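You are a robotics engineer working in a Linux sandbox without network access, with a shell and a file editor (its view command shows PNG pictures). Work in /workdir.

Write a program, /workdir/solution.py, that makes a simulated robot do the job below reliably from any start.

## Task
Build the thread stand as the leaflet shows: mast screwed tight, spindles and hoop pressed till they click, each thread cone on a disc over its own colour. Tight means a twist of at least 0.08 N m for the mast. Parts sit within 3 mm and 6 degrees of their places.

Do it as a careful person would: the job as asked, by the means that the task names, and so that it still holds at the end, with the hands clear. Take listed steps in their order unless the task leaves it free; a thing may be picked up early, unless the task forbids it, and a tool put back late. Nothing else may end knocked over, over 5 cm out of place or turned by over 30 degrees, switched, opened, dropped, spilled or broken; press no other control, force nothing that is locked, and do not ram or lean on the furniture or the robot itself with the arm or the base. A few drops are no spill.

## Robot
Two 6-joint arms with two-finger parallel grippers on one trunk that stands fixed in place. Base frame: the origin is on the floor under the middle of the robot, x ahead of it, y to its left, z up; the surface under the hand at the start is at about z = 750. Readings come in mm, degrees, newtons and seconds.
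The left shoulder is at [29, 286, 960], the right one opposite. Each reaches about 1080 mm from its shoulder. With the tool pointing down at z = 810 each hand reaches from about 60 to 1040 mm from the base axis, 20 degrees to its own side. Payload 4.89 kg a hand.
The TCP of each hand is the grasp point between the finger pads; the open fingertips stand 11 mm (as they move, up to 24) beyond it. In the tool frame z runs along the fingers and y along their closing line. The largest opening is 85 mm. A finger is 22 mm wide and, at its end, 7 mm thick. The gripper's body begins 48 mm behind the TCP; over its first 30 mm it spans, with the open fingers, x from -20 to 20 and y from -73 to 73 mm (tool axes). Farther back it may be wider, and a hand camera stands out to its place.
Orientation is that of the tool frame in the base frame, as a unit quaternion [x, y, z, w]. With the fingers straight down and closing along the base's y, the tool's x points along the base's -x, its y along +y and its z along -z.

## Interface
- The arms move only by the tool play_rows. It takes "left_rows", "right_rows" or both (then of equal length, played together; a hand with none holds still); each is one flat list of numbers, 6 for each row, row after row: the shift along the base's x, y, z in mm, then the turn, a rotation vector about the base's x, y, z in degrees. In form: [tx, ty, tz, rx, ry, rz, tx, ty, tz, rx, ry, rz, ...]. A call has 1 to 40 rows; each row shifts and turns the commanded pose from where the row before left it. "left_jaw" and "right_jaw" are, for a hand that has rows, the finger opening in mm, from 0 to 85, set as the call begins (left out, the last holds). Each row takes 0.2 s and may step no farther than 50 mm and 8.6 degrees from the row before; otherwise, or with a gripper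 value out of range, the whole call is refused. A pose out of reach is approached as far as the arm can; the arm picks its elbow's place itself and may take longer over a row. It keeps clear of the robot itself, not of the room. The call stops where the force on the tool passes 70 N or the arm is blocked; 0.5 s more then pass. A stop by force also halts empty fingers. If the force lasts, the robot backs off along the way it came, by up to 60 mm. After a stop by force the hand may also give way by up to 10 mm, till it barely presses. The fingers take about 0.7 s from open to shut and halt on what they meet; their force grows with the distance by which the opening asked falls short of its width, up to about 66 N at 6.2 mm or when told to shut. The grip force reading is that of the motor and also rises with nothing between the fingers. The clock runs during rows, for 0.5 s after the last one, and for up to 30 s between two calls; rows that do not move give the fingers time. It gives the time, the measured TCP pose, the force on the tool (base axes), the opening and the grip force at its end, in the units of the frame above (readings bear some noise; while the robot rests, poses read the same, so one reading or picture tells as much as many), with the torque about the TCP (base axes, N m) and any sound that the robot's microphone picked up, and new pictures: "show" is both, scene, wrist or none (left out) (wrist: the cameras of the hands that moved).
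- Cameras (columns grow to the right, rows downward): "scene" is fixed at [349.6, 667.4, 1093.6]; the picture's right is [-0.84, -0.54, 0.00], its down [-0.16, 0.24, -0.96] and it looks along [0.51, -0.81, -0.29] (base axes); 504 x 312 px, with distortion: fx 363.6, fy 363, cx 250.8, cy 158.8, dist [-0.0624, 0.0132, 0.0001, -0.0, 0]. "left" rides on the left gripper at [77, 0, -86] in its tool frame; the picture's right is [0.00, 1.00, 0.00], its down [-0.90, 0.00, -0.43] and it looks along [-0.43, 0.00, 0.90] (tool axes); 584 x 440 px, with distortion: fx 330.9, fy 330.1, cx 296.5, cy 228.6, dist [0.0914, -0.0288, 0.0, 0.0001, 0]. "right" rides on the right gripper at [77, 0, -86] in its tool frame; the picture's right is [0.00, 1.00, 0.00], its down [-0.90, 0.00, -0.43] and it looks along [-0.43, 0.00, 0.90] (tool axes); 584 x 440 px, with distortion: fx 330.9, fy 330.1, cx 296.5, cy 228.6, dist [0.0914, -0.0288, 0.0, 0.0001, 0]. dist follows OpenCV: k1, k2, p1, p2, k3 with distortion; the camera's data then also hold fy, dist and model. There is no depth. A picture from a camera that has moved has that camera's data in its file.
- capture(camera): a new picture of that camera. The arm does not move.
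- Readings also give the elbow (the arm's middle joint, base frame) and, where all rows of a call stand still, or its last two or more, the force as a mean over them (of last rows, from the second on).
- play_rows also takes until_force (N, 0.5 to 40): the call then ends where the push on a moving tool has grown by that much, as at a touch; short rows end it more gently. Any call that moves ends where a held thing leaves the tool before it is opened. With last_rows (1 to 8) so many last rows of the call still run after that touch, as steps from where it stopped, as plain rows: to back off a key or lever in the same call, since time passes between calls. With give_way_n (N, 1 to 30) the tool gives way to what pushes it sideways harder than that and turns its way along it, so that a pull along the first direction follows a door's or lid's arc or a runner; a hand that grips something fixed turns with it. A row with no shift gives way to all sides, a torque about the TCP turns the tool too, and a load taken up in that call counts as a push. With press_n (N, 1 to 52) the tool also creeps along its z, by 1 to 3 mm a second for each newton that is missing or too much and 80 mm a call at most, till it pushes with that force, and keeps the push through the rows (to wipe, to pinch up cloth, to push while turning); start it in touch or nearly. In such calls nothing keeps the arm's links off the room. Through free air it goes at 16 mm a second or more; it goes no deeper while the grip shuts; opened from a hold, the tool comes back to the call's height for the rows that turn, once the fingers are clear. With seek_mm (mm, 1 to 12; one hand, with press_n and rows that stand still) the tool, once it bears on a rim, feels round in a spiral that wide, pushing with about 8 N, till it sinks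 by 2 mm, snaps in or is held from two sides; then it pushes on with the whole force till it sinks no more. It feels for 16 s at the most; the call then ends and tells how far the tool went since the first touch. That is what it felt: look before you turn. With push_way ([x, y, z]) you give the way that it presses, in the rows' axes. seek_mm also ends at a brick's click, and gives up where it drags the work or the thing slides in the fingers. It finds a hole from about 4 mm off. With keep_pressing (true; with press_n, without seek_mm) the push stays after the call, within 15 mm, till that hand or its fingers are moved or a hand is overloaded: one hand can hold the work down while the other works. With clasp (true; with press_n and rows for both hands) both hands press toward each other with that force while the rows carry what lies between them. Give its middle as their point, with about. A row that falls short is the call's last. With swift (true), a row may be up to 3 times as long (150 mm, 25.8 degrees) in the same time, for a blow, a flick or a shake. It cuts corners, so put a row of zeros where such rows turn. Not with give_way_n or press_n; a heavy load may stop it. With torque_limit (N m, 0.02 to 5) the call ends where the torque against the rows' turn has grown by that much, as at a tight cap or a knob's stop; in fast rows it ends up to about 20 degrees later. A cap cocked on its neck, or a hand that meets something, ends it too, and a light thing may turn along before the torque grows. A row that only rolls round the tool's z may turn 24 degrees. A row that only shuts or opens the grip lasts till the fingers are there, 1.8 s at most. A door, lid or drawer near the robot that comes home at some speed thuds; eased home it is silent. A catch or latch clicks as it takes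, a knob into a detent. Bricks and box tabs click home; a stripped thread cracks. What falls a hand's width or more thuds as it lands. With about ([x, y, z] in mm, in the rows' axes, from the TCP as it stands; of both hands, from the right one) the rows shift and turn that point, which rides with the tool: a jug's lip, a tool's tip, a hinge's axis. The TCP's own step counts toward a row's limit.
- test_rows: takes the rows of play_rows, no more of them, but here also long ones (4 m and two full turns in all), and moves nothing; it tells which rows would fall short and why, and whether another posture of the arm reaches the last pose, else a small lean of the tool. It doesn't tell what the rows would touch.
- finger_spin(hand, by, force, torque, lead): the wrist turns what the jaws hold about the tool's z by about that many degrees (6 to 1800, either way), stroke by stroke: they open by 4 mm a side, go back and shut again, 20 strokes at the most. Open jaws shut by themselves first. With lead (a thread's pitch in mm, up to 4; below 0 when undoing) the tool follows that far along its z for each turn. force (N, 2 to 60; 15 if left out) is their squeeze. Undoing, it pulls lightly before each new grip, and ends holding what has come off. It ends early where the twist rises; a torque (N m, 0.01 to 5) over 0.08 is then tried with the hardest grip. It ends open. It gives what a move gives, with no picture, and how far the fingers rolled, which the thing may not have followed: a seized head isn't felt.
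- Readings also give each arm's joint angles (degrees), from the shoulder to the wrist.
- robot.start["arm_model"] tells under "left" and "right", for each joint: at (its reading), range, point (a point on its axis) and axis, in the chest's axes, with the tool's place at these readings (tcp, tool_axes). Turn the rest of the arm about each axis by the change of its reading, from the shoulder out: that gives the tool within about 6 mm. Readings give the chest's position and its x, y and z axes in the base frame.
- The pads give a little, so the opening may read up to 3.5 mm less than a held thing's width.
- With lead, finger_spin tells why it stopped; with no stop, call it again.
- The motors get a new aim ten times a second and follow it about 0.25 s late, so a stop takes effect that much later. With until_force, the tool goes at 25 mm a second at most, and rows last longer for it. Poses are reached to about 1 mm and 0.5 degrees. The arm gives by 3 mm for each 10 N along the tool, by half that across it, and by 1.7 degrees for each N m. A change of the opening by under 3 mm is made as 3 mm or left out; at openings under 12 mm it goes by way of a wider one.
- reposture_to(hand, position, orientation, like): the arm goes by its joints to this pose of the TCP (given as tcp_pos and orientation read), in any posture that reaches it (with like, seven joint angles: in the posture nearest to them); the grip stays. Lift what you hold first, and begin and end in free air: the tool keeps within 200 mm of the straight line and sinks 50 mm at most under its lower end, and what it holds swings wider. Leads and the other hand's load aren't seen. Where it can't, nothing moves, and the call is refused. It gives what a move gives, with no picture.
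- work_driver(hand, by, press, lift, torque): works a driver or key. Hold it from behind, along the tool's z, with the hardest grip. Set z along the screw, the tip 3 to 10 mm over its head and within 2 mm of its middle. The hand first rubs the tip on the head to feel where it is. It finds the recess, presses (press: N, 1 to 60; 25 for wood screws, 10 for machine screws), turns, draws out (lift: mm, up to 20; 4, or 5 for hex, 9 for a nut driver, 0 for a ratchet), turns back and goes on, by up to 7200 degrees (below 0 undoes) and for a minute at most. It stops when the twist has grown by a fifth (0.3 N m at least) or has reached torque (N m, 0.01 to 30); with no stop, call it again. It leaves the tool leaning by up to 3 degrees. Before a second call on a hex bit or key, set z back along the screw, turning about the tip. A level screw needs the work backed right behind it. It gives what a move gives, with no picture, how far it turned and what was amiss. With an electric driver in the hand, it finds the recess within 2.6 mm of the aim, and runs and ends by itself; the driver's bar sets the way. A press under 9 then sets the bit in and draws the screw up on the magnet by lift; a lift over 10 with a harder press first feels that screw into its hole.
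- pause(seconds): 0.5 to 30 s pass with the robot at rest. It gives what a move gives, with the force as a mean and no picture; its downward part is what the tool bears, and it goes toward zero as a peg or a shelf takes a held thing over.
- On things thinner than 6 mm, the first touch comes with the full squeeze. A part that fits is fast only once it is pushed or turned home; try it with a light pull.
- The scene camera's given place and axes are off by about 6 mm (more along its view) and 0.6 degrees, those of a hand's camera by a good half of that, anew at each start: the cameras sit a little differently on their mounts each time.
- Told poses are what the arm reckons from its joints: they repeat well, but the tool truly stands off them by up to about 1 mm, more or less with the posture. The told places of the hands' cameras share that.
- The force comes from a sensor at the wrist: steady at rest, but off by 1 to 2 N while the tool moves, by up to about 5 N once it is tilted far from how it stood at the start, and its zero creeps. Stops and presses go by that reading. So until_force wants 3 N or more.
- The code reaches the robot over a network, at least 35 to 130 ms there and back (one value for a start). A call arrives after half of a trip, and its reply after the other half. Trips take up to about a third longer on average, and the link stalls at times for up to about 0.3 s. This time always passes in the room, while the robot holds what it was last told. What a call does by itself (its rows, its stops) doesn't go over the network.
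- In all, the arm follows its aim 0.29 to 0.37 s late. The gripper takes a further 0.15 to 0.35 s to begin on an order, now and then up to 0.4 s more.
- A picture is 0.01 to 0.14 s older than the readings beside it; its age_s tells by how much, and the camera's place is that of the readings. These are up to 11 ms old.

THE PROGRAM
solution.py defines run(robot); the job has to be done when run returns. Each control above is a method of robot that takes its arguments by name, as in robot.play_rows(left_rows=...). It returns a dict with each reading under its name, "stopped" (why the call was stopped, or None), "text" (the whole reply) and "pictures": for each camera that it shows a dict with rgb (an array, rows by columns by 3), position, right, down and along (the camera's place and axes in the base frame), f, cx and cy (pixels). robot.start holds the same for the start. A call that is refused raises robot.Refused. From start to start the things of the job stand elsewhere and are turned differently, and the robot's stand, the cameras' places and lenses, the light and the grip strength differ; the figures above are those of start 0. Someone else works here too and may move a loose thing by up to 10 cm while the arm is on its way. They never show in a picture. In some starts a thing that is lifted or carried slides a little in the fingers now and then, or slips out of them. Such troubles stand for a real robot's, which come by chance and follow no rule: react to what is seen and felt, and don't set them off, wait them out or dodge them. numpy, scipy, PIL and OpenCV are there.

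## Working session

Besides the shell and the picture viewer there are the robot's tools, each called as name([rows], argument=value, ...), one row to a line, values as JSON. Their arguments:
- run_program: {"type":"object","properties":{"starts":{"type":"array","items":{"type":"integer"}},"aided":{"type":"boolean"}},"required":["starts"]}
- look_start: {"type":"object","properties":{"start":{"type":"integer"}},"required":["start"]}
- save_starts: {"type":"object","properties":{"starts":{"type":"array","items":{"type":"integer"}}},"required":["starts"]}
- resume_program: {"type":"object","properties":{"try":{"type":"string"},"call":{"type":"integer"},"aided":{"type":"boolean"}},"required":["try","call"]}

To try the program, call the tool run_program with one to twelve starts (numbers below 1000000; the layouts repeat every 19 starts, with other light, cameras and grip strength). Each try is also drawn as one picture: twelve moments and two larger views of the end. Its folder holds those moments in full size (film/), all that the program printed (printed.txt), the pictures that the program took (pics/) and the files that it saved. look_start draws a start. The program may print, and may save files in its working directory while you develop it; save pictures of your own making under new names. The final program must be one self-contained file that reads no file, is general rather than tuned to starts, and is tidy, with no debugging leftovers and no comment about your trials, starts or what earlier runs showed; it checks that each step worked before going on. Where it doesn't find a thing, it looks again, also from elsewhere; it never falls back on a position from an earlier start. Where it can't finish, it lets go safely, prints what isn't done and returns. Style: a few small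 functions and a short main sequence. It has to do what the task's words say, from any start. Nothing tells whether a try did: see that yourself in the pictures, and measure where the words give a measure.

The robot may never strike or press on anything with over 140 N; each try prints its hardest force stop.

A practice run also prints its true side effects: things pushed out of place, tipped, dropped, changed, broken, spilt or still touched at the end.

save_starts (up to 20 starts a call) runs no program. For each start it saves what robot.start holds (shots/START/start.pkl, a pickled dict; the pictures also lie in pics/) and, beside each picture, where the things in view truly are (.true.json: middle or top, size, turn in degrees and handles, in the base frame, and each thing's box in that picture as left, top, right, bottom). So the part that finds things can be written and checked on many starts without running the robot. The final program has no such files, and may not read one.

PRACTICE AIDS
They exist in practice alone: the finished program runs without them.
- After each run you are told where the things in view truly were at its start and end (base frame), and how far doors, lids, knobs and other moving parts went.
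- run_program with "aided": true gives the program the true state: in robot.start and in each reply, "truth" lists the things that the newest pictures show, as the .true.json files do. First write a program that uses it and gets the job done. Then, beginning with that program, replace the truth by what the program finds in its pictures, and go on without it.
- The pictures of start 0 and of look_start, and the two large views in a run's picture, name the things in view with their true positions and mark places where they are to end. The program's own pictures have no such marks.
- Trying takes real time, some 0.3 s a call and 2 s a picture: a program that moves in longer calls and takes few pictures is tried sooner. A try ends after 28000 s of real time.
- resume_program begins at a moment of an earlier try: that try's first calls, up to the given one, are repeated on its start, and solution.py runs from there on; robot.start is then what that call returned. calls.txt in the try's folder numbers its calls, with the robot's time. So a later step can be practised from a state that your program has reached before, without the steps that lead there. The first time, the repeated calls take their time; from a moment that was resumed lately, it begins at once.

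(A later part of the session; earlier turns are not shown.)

run_program(starts=[39,40,41,42,43,45,47,51], aided=true)

```text
start 39: the program ran to its end; ended at 842 s after 302 calls; force stops 0; side effects: none; picture: runs/014_start39/film.png
truly, at the start (base frame, mm): thread stand base middle [718.0, 33.0, 768.0], turned -91.0 degrees; cone disc middle [547.0, 325.0, 763.0], turned -90.0 degrees; purple thread cone middle [756.0, 258.0, 792.0], turned 3.0 degrees; cone disc middle [546.0, 257.0, 763.0], turned -90.0 degrees; yellow thread cone middle [689.0, 343.0, 792.0], turned -72.0 degrees; cone disc middle [546.0, 189.0, 763.0], turned -90.0 degrees; green thread cone middle [773.0, 188.0, 792.0], turned -90.0 degrees; cone disc middle [619.0, 325.0, 763.0], turned -90.0 degrees; cream thread cone middle [701.0, 189.0, 792.0], turned -90.0 degrees; cone disc middle [618.0, 257.0, 763.0], turned -90.0 degrees; red thread cone middle [774.0, 324.0, 792.0], turned -90.0 degrees; cone disc middle [618.0, 189.0, 763.0], turned -90.0 degrees; blue thread cone middle [682.0, 277.0, 792.0], turned -113.0 degrees; spindle middle [661.0, -150.0, 813.0], turned -90.0 degrees; spindle middle [661.0, -200.0, 813.0], turned -90.0 degrees; spindle middle [661.0, -250.0, 813.0], turned -90.0 degrees
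truly, at the end (base frame, mm): thread stand base middle [717.0, 33.0, 768.0], turned -91.0 degrees; cone disc middle [663.0, 66.0, 786.0], turned -122.0 degrees; purple thread cone middle [756.0, 258.0, 792.0], turned 3.0 degrees; cone disc middle [718.0, 96.0, 786.0], turned -137.0 degrees; yellow thread cone middle [689.0, 343.0, 792.0], turned -72.0 degrees; cone disc middle [774.0, 64.0, 786.0], turned -164.0 degrees; green thread cone middle [773.0, 188.0, 792.0], turned -90.0 degrees; cone disc middle [772.0, 0.0, 786.0], turned 61.0 degrees; cream thread cone middle [701.0, 189.0, 792.0], turned -90.0 degrees; cone disc middle [717.0, -31.0, 786.0], turned -45.0 degrees; red thread cone middle [774.0, 324.0, 792.0], turned -90.0 degrees; cone disc middle [662.0, 2.0, 786.0], turned -96.0 degrees; blue thread cone middle [719.0, 97.0, 826.0], turned 136.0 degrees; spindle middle [773.0, 64.0, 817.0], turned -60.0 degrees; spindle middle [718.0, 97.0, 817.0], turned 135.0 degrees; spindle middle [663.0, 66.0, 817.0], turned 10.0 degrees
t769 Trying again: the fingers met something on their way to the cone.
t798 Trying again: the fingers met something on their way to the cone.
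t826 Trying again: the fingers met something on their way to the cone.
(robot))
         ~~~~~~~~~~~~~~~^^^^^^^^^^^^
  File "/workdir/dev/stand.py", line 971, in run
    mount_next(work, todo)
    ~~~~~~~~~~^^^^^^^^^^^^
  File "/workdir/dev/stand.py", line 959, in mount_next
    raise Trouble(f'no {shape.name} could be mounted')
stand.Trouble: no cone could be mounted

start 40: the program ran to its end; ended at 271 s after 95 calls; force stops 0; side effects: none; picture: runs/014_start40/film.png
truly, at the start (base frame, mm): thread stand base middle [719.0, -100.0, 768.0], turned 3.0 degrees; cone disc middle [550.0, 218.0, 763.0], turned -90.0 degrees; purple thread cone middle [777.0, 150.0, 792.0], turned -90.0 degrees; cone disc middle [550.0, 150.0, 763.0], turned -90.0 degrees; yellow thread cone middle [705.0, 218.0, 792.0], turned -90.0 degrees; cone disc middle [555.0, 68.0, 763.0], turned 12.0 degrees; green thread cone middle [825.0, 3.0, 768.0], turned 9.0 degrees; cone disc middle [622.0, 218.0, 763.0], turned -90.0 degrees; cream thread cone middle [705.0, 82.0, 792.0], turned -90.0 degrees; cone disc middle [622.0, 150.0, 763.0], turned -90.0 degrees; red thread cone middle [777.0, 218.0, 792.0], turned -90.0 degrees; cone disc middle [622.0, 82.0, 763.0], turned -90.0 degrees; blue thread cone middle [699.0, 141.0, 792.0], turned 92.0 degrees; spindle middle [665.0, -250.0, 813.0], turned -90.0 degrees; spindle middle [665.0, -300.0, 813.0], turned -90.0 degrees; spindle middle [665.0, -350.0, 813.0], turned -90.0 degrees
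truly, at the end (base frame, mm): thread stand base middle [671.0, -97.0, 768.0], turned -1.0 degrees; cone disc middle [550.0, 218.0, 763.0], turned -90.0 degrees; purple thread cone middle [777.0, 150.0, 792.0], turned -90.0 degrees; cone disc middle [550.0, 150.0, 763.0], turned -90.0 degrees; yellow thread cone middle [705.0, 218.0, 792.0], turned -90.0 degrees; cone disc middle [555.0, 68.0, 763.0], turned 12.0 degrees; green thread cone middle [825.0, 3.0, 768.0], turned 9.0 degrees; cone disc middle [622.0, 218.0, 763.0], turned -90.0 degrees; cream thread cone middle [705.0, 82.0, 792.0], turned -90.0 degrees; cone disc middle [622.0, 150.0, 763.0], turned -90.0 degrees; red thread cone middle [777.0, 218.0, 792.0], turned -90.0 degrees; cone disc middle [622.0, 82.0, 763.0], turned -90.0 degrees; blue thread cone middle [699.0, 141.0, 792.0], turned 92.0 degrees; spindle middle [665.0, -250.0, 813.0], turned -90.0 degrees; spindle middle [665.0, -300.0, 813.0], turned -90.0 degrees; spindle middle [665.0, -350.0, 813.0], turned -90.0 degrees
t208 Trying again: the mast does not go on.
t231 Trying again: there is no way to take the mast.
t270 Trying again: there is no way to take the mast.
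(robot))
         ~~~~~~~~~~~~~~~^^^^^^^^^^^^
  File "/workdir/dev/stand.py", line 971, in run
    mount_next(work, todo)
    ~~~~~~~~~~^^^^^^^^^^^^
  File "/workdir/dev/stand.py", line 959, in mount_next
    raise Trouble(f'no {shape.name} could be mounted')
stand.Trouble: no mast could be mounted

start 41: the program ran to its end; ended at 877 s after 318 calls; force stops 1, the hardest at 70 N; side effects: none; picture: runs/014_start41/film.png
truly, at the start (base frame, mm): thread stand base middle [814.0, -95.0, 768.0], turned -92.0 degrees; cone disc middle [650.0, 218.0, 763.0], turned -90.0 degrees; purple thread cone middle [877.0, 150.0, 792.0], turned -90.0 degrees; cone disc middle [633.0, 153.0, 763.0], turned -110.0 degrees; yellow thread cone middle [800.0, 249.0, 792.0], turned -14.0 degrees; cone disc middle [650.0, 82.0, 763.0], turned -90.0 degrees; green thread cone middle [877.0, 82.0, 792.0], turned -90.0 degrees; cone disc middle [722.0, 218.0, 763.0], turned -90.0 degrees; cream thread cone middle [805.0, 82.0, 792.0], turned -90.0 degrees; cone disc middle [722.0, 150.0, 763.0], turned -90.0 degrees; red thread cone middle [877.0, 218.0, 792.0], turned -90.0 degrees; cone disc middle [740.0, 88.0, 763.0], turned 64.0 degrees; blue thread cone middle [818.0, 189.0, 792.0], turned -5.0 degrees; spindle middle [765.0, -250.0, 813.0], turned -90.0 degrees; spindle middle [765.0, -300.0, 813.0], turned -90.0 degrees; spindle middle [765.0, -350.0, 813.0], turned -90.0 degrees
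truly, at the end (base frame, mm): thread stand base middle [677.0, -90.0, 768.0], turned -93.0 degrees; cone disc middle [623.0, -55.0, 786.0], turned -135.0 degrees; purple thread cone middle [877.0, 150.0, 792.0], turned -90.0 degrees; cone disc middle [735.0, -61.0, 786.0], turned 119.0 degrees; yellow thread cone middle [800.0, 249.0, 792.0], turned -14.0 degrees; cone disc middle [681.0, -26.0, 786.0], turned 177.0 degrees; green thread cone middle [877.0, 82.0, 792.0], turned -90.0 degrees; cone disc middle [674.0, -154.0, 786.0], turned -26.0 degrees; cream thread cone middle [805.0, 82.0, 792.0], turned -90.0 degrees; cone disc middle [620.0, -118.0, 786.0], turned -22.0 degrees; red thread cone middle [877.0, 218.0, 792.0], turned -90.0 degrees; cone disc middle [731.0, -126.0, 786.0], turned -29.0 degrees; blue thread cone middle [818.0, 189.0, 792.0], turned -5.0 degrees; spindle middle [734.0, -61.0, 817.0], turned -153.0 degrees; spindle middle [624.0, -55.0, 817.0], turned -72.0 degrees; spindle middle [620.0, -119.0, 817.0], turned -153.0 degrees
t717 Trying again: the disc slipped out of the fingers.
t806 Trying again: the fingers met something on their way to the cone.
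t834 Trying again: the fingers met something on their way to the cone.
t862 Trying again: the fingers met something on their way to the cone.
(robot))
         ~~~~~~~~~~~~~~~^^^^^^^^^^^^
  File "/workdir/dev/stand.py", line 971, in run
    mount_next(work, todo)
    ~~~~~~~~~~^^^^^^^^^^^^
  File "/workdir/dev/stand.py", line 959, in mount_next
    raise Trouble(f'no {shape.name} could be mounted')
stand.Trouble: no cone could be mounted

start 42: the program ran to its end; ended at 786 s after 275 calls; force stops 1, the hardest at 70 N; side effects: none; picture: runs/014_start42/film.png
truly, at the start (base frame, mm): thread stand base middle [753.0, 63.0, 768.0], turned 170.0 degrees; cone disc middle [605.0, 411.0, 760.0], turned -95.0 degrees; purple thread cone middle [827.0, 300.0, 792.0], turned -90.0 degrees; cone disc middle [600.0, 300.0, 763.0], turned -90.0 degrees; yellow thread cone middle [760.0, 381.0, 792.0], turned -160.0 degrees; cone disc middle [600.0, 232.0, 763.0], turned -90.0 degrees; green thread cone middle [827.0, 232.0, 792.0], turned -90.0 degrees; cone disc middle [672.0, 368.0, 763.0], turned -90.0 degrees; cream thread cone middle [755.0, 232.0, 792.0], turned -90.0 degrees; cone disc middle [672.0, 300.0, 763.0], turned -90.0 degrees; red thread cone middle [827.0, 368.0, 792.0], turned -90.0 degrees; cone disc middle [668.0, 219.0, 763.0], turned 13.0 degrees; blue thread cone middle [766.0, 297.0, 792.0], turned 24.0 degrees; spindle middle [715.0, -100.0, 813.0], turned -90.0 degrees; spindle middle [715.0, -150.0, 813.0], turned -90.0 degrees; spindle middle [715.0, -200.0, 813.0], turned -90.0 degrees
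truly, at the end (base frame, mm): thread stand base middle [700.0, 63.0, 768.0], turned 171.0 degrees; cone disc middle [605.0, 411.0, 760.0], turned -94.0 degrees; purple thread cone middle [827.0, 300.0, 792.0], turned -90.0 degrees; cone disc middle [741.0, 113.0, 786.0], turned 138.0 degrees; yellow thread cone middle [760.0, 381.0, 792.0], turned -160.0 degrees; cone disc middle [763.0, 54.0, 786.0], turned 3.0 degrees; green thread cone middle [827.0, 232.0, 792.0], turned -90.0 degrees; cone disc middle [677.0, 123.0, 786.0], turned 67.0 degrees; cream thread cone middle [755.0, 232.0, 792.0], turned -90.0 degrees; cone disc middle [672.0, 300.0, 763.0], turned -90.0 degrees; red thread cone middle [827.0, 368.0, 792.0], turned -90.0 degrees; cone disc middle [668.0, 219.0, 763.0], turned 13.0 degrees; blue thread cone middle [766.0, 297.0, 792.0], turned 24.0 degrees; spindle middle [677.0, 124.0, 817.0], turned -119.0 degrees; spindle middle [740.0, 113.0, 817.0], turned -28.0 degrees; spindle middle [763.0, 53.0, 817.0], turned -109.0 degrees
t654 Trying again: the fingers met something on their way to the disc.
t714 Trying again: the fingers met something on their way to the disc.
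t742 Trying again: the fingers met something on their way to the disc.
t770 Trying again: the disc is not where it was.
(robot))
         ~~~~~~~~~~~~~~~^^^^^^^^^^^^
  File "/workdir/dev/stand.py", line 971, in run
    mount_next(work, todo)
    ~~~~~~~~~~^^^^^^^^^^^^
  File "/workdir/dev/stand.py", line 959, in mount_next
    raise Trouble(f'no {shape.name} could be mounted')
stand.Trouble: no disc could be mounted

start 43: the program ran to its end; ended at 655 s after 225 calls; force stops 1, the hardest at 70 N; side effects: none; picture: runs/014_start43/film.png
truly, at the start (base frame, mm): thread stand base middle [725.0, -41.0, 768.0], turned -4.0 degrees; cone disc middle [628.0, 311.0, 760.0], turned -24.0 degrees; purple thread cone middle [877.0, 200.0, 792.0], turned -90.0 degrees; cone disc middle [650.0, 200.0, 763.0], turned -90.0 degrees; yellow thread cone middle [788.0, 290.0, 792.0], turned 162.0 degrees; cone disc middle [650.0, 132.0, 763.0], turned -90.0 degrees; green thread cone middle [877.0, 132.0, 792.0], turned -90.0 degrees; cone disc middle [722.0, 268.0, 763.0], turned -90.0 degrees; cream thread cone middle [805.0, 132.0, 792.0], turned -90.0 degrees; cone disc middle [722.0, 200.0, 763.0], turned -90.0 degrees; red thread cone middle [877.0, 268.0, 792.0], turned -90.0 degrees; cone disc middle [722.0, 132.0, 763.0], turned -90.0 degrees; blue thread cone middle [805.0, 200.0, 792.0], turned -90.0 degrees; spindle middle [765.0, -200.0, 813.0], turned -90.0 degrees; spindle middle [765.0, -250.0, 813.0], turned -90.0 degrees; spindle middle [765.0, -300.0, 813.0], turned -90.0 degrees
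truly, at the end (base frame, mm): thread stand base middle [718.0, -42.0, 768.0], turned -4.0 degrees; cone disc middle [628.0, 311.0, 760.0], turned -24.0 degrees; purple thread cone middle [877.0, 200.0, 792.0], turned -90.0 degrees; cone disc middle [650.0, 200.0, 763.0], turned -90.0 degrees; yellow thread cone middle [788.0, 290.0, 792.0], turned 162.0 degrees; cone disc middle [650.0, 132.0, 763.0], turned -90.0 degrees; green thread cone middle [877.0, 132.0, 792.0], turned -90.0 degrees; cone disc middle [722.0, 268.0, 763.0], turned -90.0 degrees; cream thread cone middle [805.0, 132.0, 792.0], turned -90.0 degrees; cone disc middle [722.0, 200.0, 763.0], turned -90.0 degrees; red thread cone middle [877.0, 268.0, 792.0], turned -90.0 degrees; cone disc middle [722.0, 132.0, 763.0], turned -90.0 degrees; blue thread cone middle [805.0, 200.0, 792.0], turned -90.0 degrees; spindle middle [690.0, 16.0, 817.0], turned -13.0 degrees; spindle middle [755.0, 11.0, 817.0], turned -124.0 degrees; spindle middle [782.0, -46.0, 817.0], turned 96.0 degrees
t584 Trying again: the disc is not where it was.
t611 Trying again: the fingers met something on their way to the disc.
t639 Trying again: the disc is not where it was.
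(robot))
         ~~~~~~~~~~~~~~~^^^^^^^^^^^^
  File "/workdir/dev/stand.py", line 971, in run
    mount_next(work, todo)
    ~~~~~~~~~~^^^^^^^^^^^^
  File "/workdir/dev/stand.py", line 959, in mount_next
    raise Trouble(f'no {shape.name} could be mounted')
stand.Trouble: no disc could be mounted

start 45: the program ran to its end; ended at 267 s after 79 calls; force stops 0; side effects: none; picture: runs/014_start45/film.png
truly, at the start (base frame, mm): thread stand base middle [787.0, 30.0, 768.0], turned -92.0 degrees; cone disc middle [600.0, 318.0, 763.0], turned -90.0 degrees; purple thread cone middle [815.0, 251.0, 792.0], turned -157.0 degrees; cone disc middle [600.0, 250.0, 763.0], turned -90.0 degrees; yellow thread cone middle [747.0, 374.0, 790.0], turned 69.0 degrees; cone disc middle [600.0, 182.0, 763.0], turned -90.0 degrees; green thread cone middle [827.0, 182.0, 792.0], turned -90.0 degrees; cone disc middle [672.0, 318.0, 763.0], turned -90.0 degrees; cream thread cone middle [755.0, 182.0, 792.0], turned -90.0 degrees; cone disc middle [672.0, 250.0, 763.0], turned -90.0 degrees; red thread cone middle [827.0, 318.0, 792.0], turned -90.0 degrees; cone disc middle [672.0, 182.0, 763.0], turned -90.0 degrees; blue thread cone middle [755.0, 250.0, 792.0], turned -90.0 degrees; spindle middle [715.0, -150.0, 813.0], turned -90.0 degrees; spindle middle [715.0, -200.0, 813.0], turned -90.0 degrees; spindle middle [715.0, -250.0, 813.0], turned -90.0 degrees
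truly, at the end (base frame, mm): thread stand base middle [728.0, 27.0, 768.0], turned -86.0 degrees; cone disc middle [600.0, 318.0, 763.0], turned -90.0 degrees; purple thread cone middle [815.0, 251.0, 792.0], turned -157.0 degrees; cone disc middle [600.0, 250.0, 763.0], turned -90.0 degrees; yellow thread cone middle [747.0, 374.0, 790.0], turned 69.0 degrees; cone disc middle [600.0, 182.0, 763.0], turned -90.0 degrees; green thread cone middle [827.0, 182.0, 792.0], turned -90.0 degrees; cone disc middle [672.0, 318.0, 763.0], turned -90.0 degrees; cream thread cone middle [755.0, 182.0, 792.0], turned -90.0 degrees; cone disc middle [672.0, 250.0, 763.0], turned -90.0 degrees; red thread cone middle [827.0, 318.0, 792.0], turned -90.0 degrees; cone disc middle [672.0, 182.0, 763.0], turned -90.0 degrees; blue thread cone middle [755.0, 250.0, 792.0], turned -90.0 degrees; spindle middle [715.0, -150.0, 813.0], turned -90.0 degrees; spindle middle [715.0, -200.0, 813.0], turned -90.0 degrees; spindle middle [715.0, -250.0, 813.0], turned -90.0 degrees
t135 Trying again: the mast is not where it was.
t186 Trying again: the mast is not where it was.
t251 Trying again: the fingers met something on their way to the mast.
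(robot))
         ~~~~~~~~~~~~~~~^^^^^^^^^^^^
  File "/workdir/dev/stand.py", line 971, in run
    mount_next(work, todo)
    ~~~~~~~~~~^^^^^^^^^^^^
  File "/workdir/dev/stand.py", line 959, in mount_next
    raise Trouble(f'no {shape.name} could be mounted')
stand.Trouble: no mast could be mounted

start 47: the program ran to its end; ended at 440 s after 124 calls; force stops 0; side effects: none; picture: runs/014_start47/film.png
truly, at the start (base frame, mm): thread stand base middle [866.0, 20.0, 768.0], turned -91.0 degrees; cone disc middle [700.0, 318.0, 763.0], turned -90.0 degrees; purple thread cone middle [927.0, 250.0, 792.0], turned -90.0 degrees; cone disc middle [700.0, 250.0, 763.0], turned -90.0 degrees; yellow thread cone middle [855.0, 318.0, 792.0], turned -90.0 degrees; cone disc middle [700.0, 182.0, 763.0], turned -90.0 degrees; green thread cone middle [942.0, 184.0, 792.0], turned -99.0 degrees; cone disc middle [772.0, 318.0, 763.0], turned -90.0 degrees; cream thread cone middle [855.0, 182.0, 792.0], turned -90.0 degrees; cone disc middle [772.0, 250.0, 763.0], turned -90.0 degrees; red thread cone middle [919.0, 349.0, 792.0], turned 5.0 degrees; cone disc middle [772.0, 182.0, 763.0], turned -90.0 degrees; blue thread cone middle [836.0, 249.0, 792.0], turned -159.0 degrees; spindle middle [815.0, -150.0, 813.0], turned -90.0 degrees; spindle middle [815.0, -200.0, 813.0], turned -90.0 degrees; spindle middle [815.0, -250.0, 813.0], turned -90.0 degrees
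truly, at the end (base frame, mm): thread stand base middle [736.0, 16.0, 768.0], turned -87.0 degrees; cone disc middle [700.0, 318.0, 763.0], turned -90.0 degrees; purple thread cone middle [927.0, 250.0, 792.0], turned -90.0 degrees; cone disc middle [700.0, 250.0, 763.0], turned -90.0 degrees; yellow thread cone middle [855.0, 318.0, 792.0], turned -90.0 degrees; cone disc middle [700.0, 182.0, 763.0], turned -90.0 degrees; green thread cone middle [942.0, 184.0, 792.0], turned -99.0 degrees; cone disc middle [772.0, 318.0, 763.0], turned -90.0 degrees; cream thread cone middle [855.0, 182.0, 792.0], turned -90.0 degrees; cone disc middle [772.0, 250.0, 763.0], turned -90.0 degrees; red thread cone middle [919.0, 349.0, 792.0], turned 5.0 degrees; cone disc middle [772.0, 182.0, 763.0], turned -90.0 degrees; blue thread cone middle [836.0, 249.0, 792.0], turned -159.0 degrees; spindle middle [815.0, -150.0, 813.0], turned -90.0 degrees; spindle middle [790.0, -252.0, 765.0], turned 130.0 degrees; spindle middle [815.0, -250.0, 813.0], turned -90.0 degrees
t366 Trying again: the spindle does not go on.
t400 Trying again: the spindle is not where it was.
t425 Trying again: the spindle is not where it was.
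bot))
         ~~~~~~~~~~~~~~~^^^^^^^^^^^^
  File "/workdir/dev/stand.py", line 971, in run
    mount_next(work, todo)
    ~~~~~~~~~~^^^^^^^^^^^^
  File "/workdir/dev/stand.py", line 959, in mount_next
    raise Trouble(f'no {shape.name} could be mounted')
stand.Trouble: no spindle could be mounted

start 51: the program ran to its end; ended at 866 s after 315 calls; force stops 1, the hardest at 70 N; side effects: none; picture: runs/014_start51/film.png
truly, at the start (base frame, mm): thread stand base middle [835.0, -102.0, 768.0], turned -91.0 degrees; cone disc middle [644.0, 207.0, 763.0], turned -173.0 degrees; purple thread cone middle [877.0, 150.0, 792.0], turned -90.0 degrees; cone disc middle [650.0, 150.0, 763.0], turned -90.0 degrees; yellow thread cone middle [782.0, 275.0, 789.0], turned -109.0 degrees; cone disc middle [650.0, 82.0, 763.0], turned -90.0 degrees; green thread cone middle [877.0, 82.0, 792.0], turned -90.0 degrees; cone disc middle [722.0, 218.0, 763.0], turned -90.0 degrees; cream thread cone middle [805.0, 82.0, 792.0], turned -90.0 degrees; cone disc middle [722.0, 150.0, 763.0], turned -90.0 degrees; red thread cone middle [877.0, 218.0, 792.0], turned -90.0 degrees; cone disc middle [722.0, 82.0, 763.0], turned -90.0 degrees; blue thread cone middle [805.0, 150.0, 792.0], turned -90.0 degrees; spindle middle [765.0, -250.0, 813.0], turned -90.0 degrees; spindle middle [765.0, -300.0, 813.0], turned -90.0 degrees; spindle middle [765.0, -350.0, 813.0], turned -90.0 degrees
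truly, at the end (base frame, mm): thread stand base middle [673.0, -96.0, 768.0], turned -93.0 degrees; cone disc middle [727.0, -130.0, 786.0], turned -38.0 degrees; purple thread cone middle [877.0, 150.0, 792.0], turned -90.0 degrees; cone disc middle [731.0, -67.0, 786.0], turned -82.0 degrees; yellow thread cone middle [783.0, 264.0, 789.0], turned -107.0 degrees; cone disc middle [677.0, -33.0, 786.0], turned 177.0 degrees; green thread cone middle [877.0, 82.0, 792.0], turned -90.0 degrees; cone disc middle [620.0, -61.0, 786.0], turned -165.0 degrees; cream thread cone middle [805.0, 82.0, 792.0], turned -90.0 degrees; cone disc middle [616.0, -124.0, 786.0], turned -19.0 degrees; red thread cone middle [877.0, 218.0, 792.0], turned -90.0 degrees; cone disc middle [670.0, -159.0, 786.0], turned -3.0 degrees; blue thread cone middle [805.0, 150.0, 792.0], turned -90.0 degrees; spindle middle [731.0, -67.0, 817.0], turned -103.0 degrees; spindle middle [727.0, -130.0, 817.0], turned -123.0 degrees; spindle middle [677.0, -33.0, 817.0], turned -42.0 degrees
t794 Trying again: the cone is not where it was.
t822 Trying again: the fingers met something on their way to the cone.
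t850 Trying again: the fingers met something on their way to the cone.
(robot))
         ~~~~~~~~~~~~~~~^^^^^^^^^^^^
  File "/workdir/dev/stand.py", line 971, in run
    mount_next(work, todo)
    ~~~~~~~~~~^^^^^^^^^^^^
  File "/workdir/dev/stand.py", line 959, in mount_next
    raise Trouble(f'no {shape.name} could be mounted')
stand.Trouble: no cone could be mounted
```

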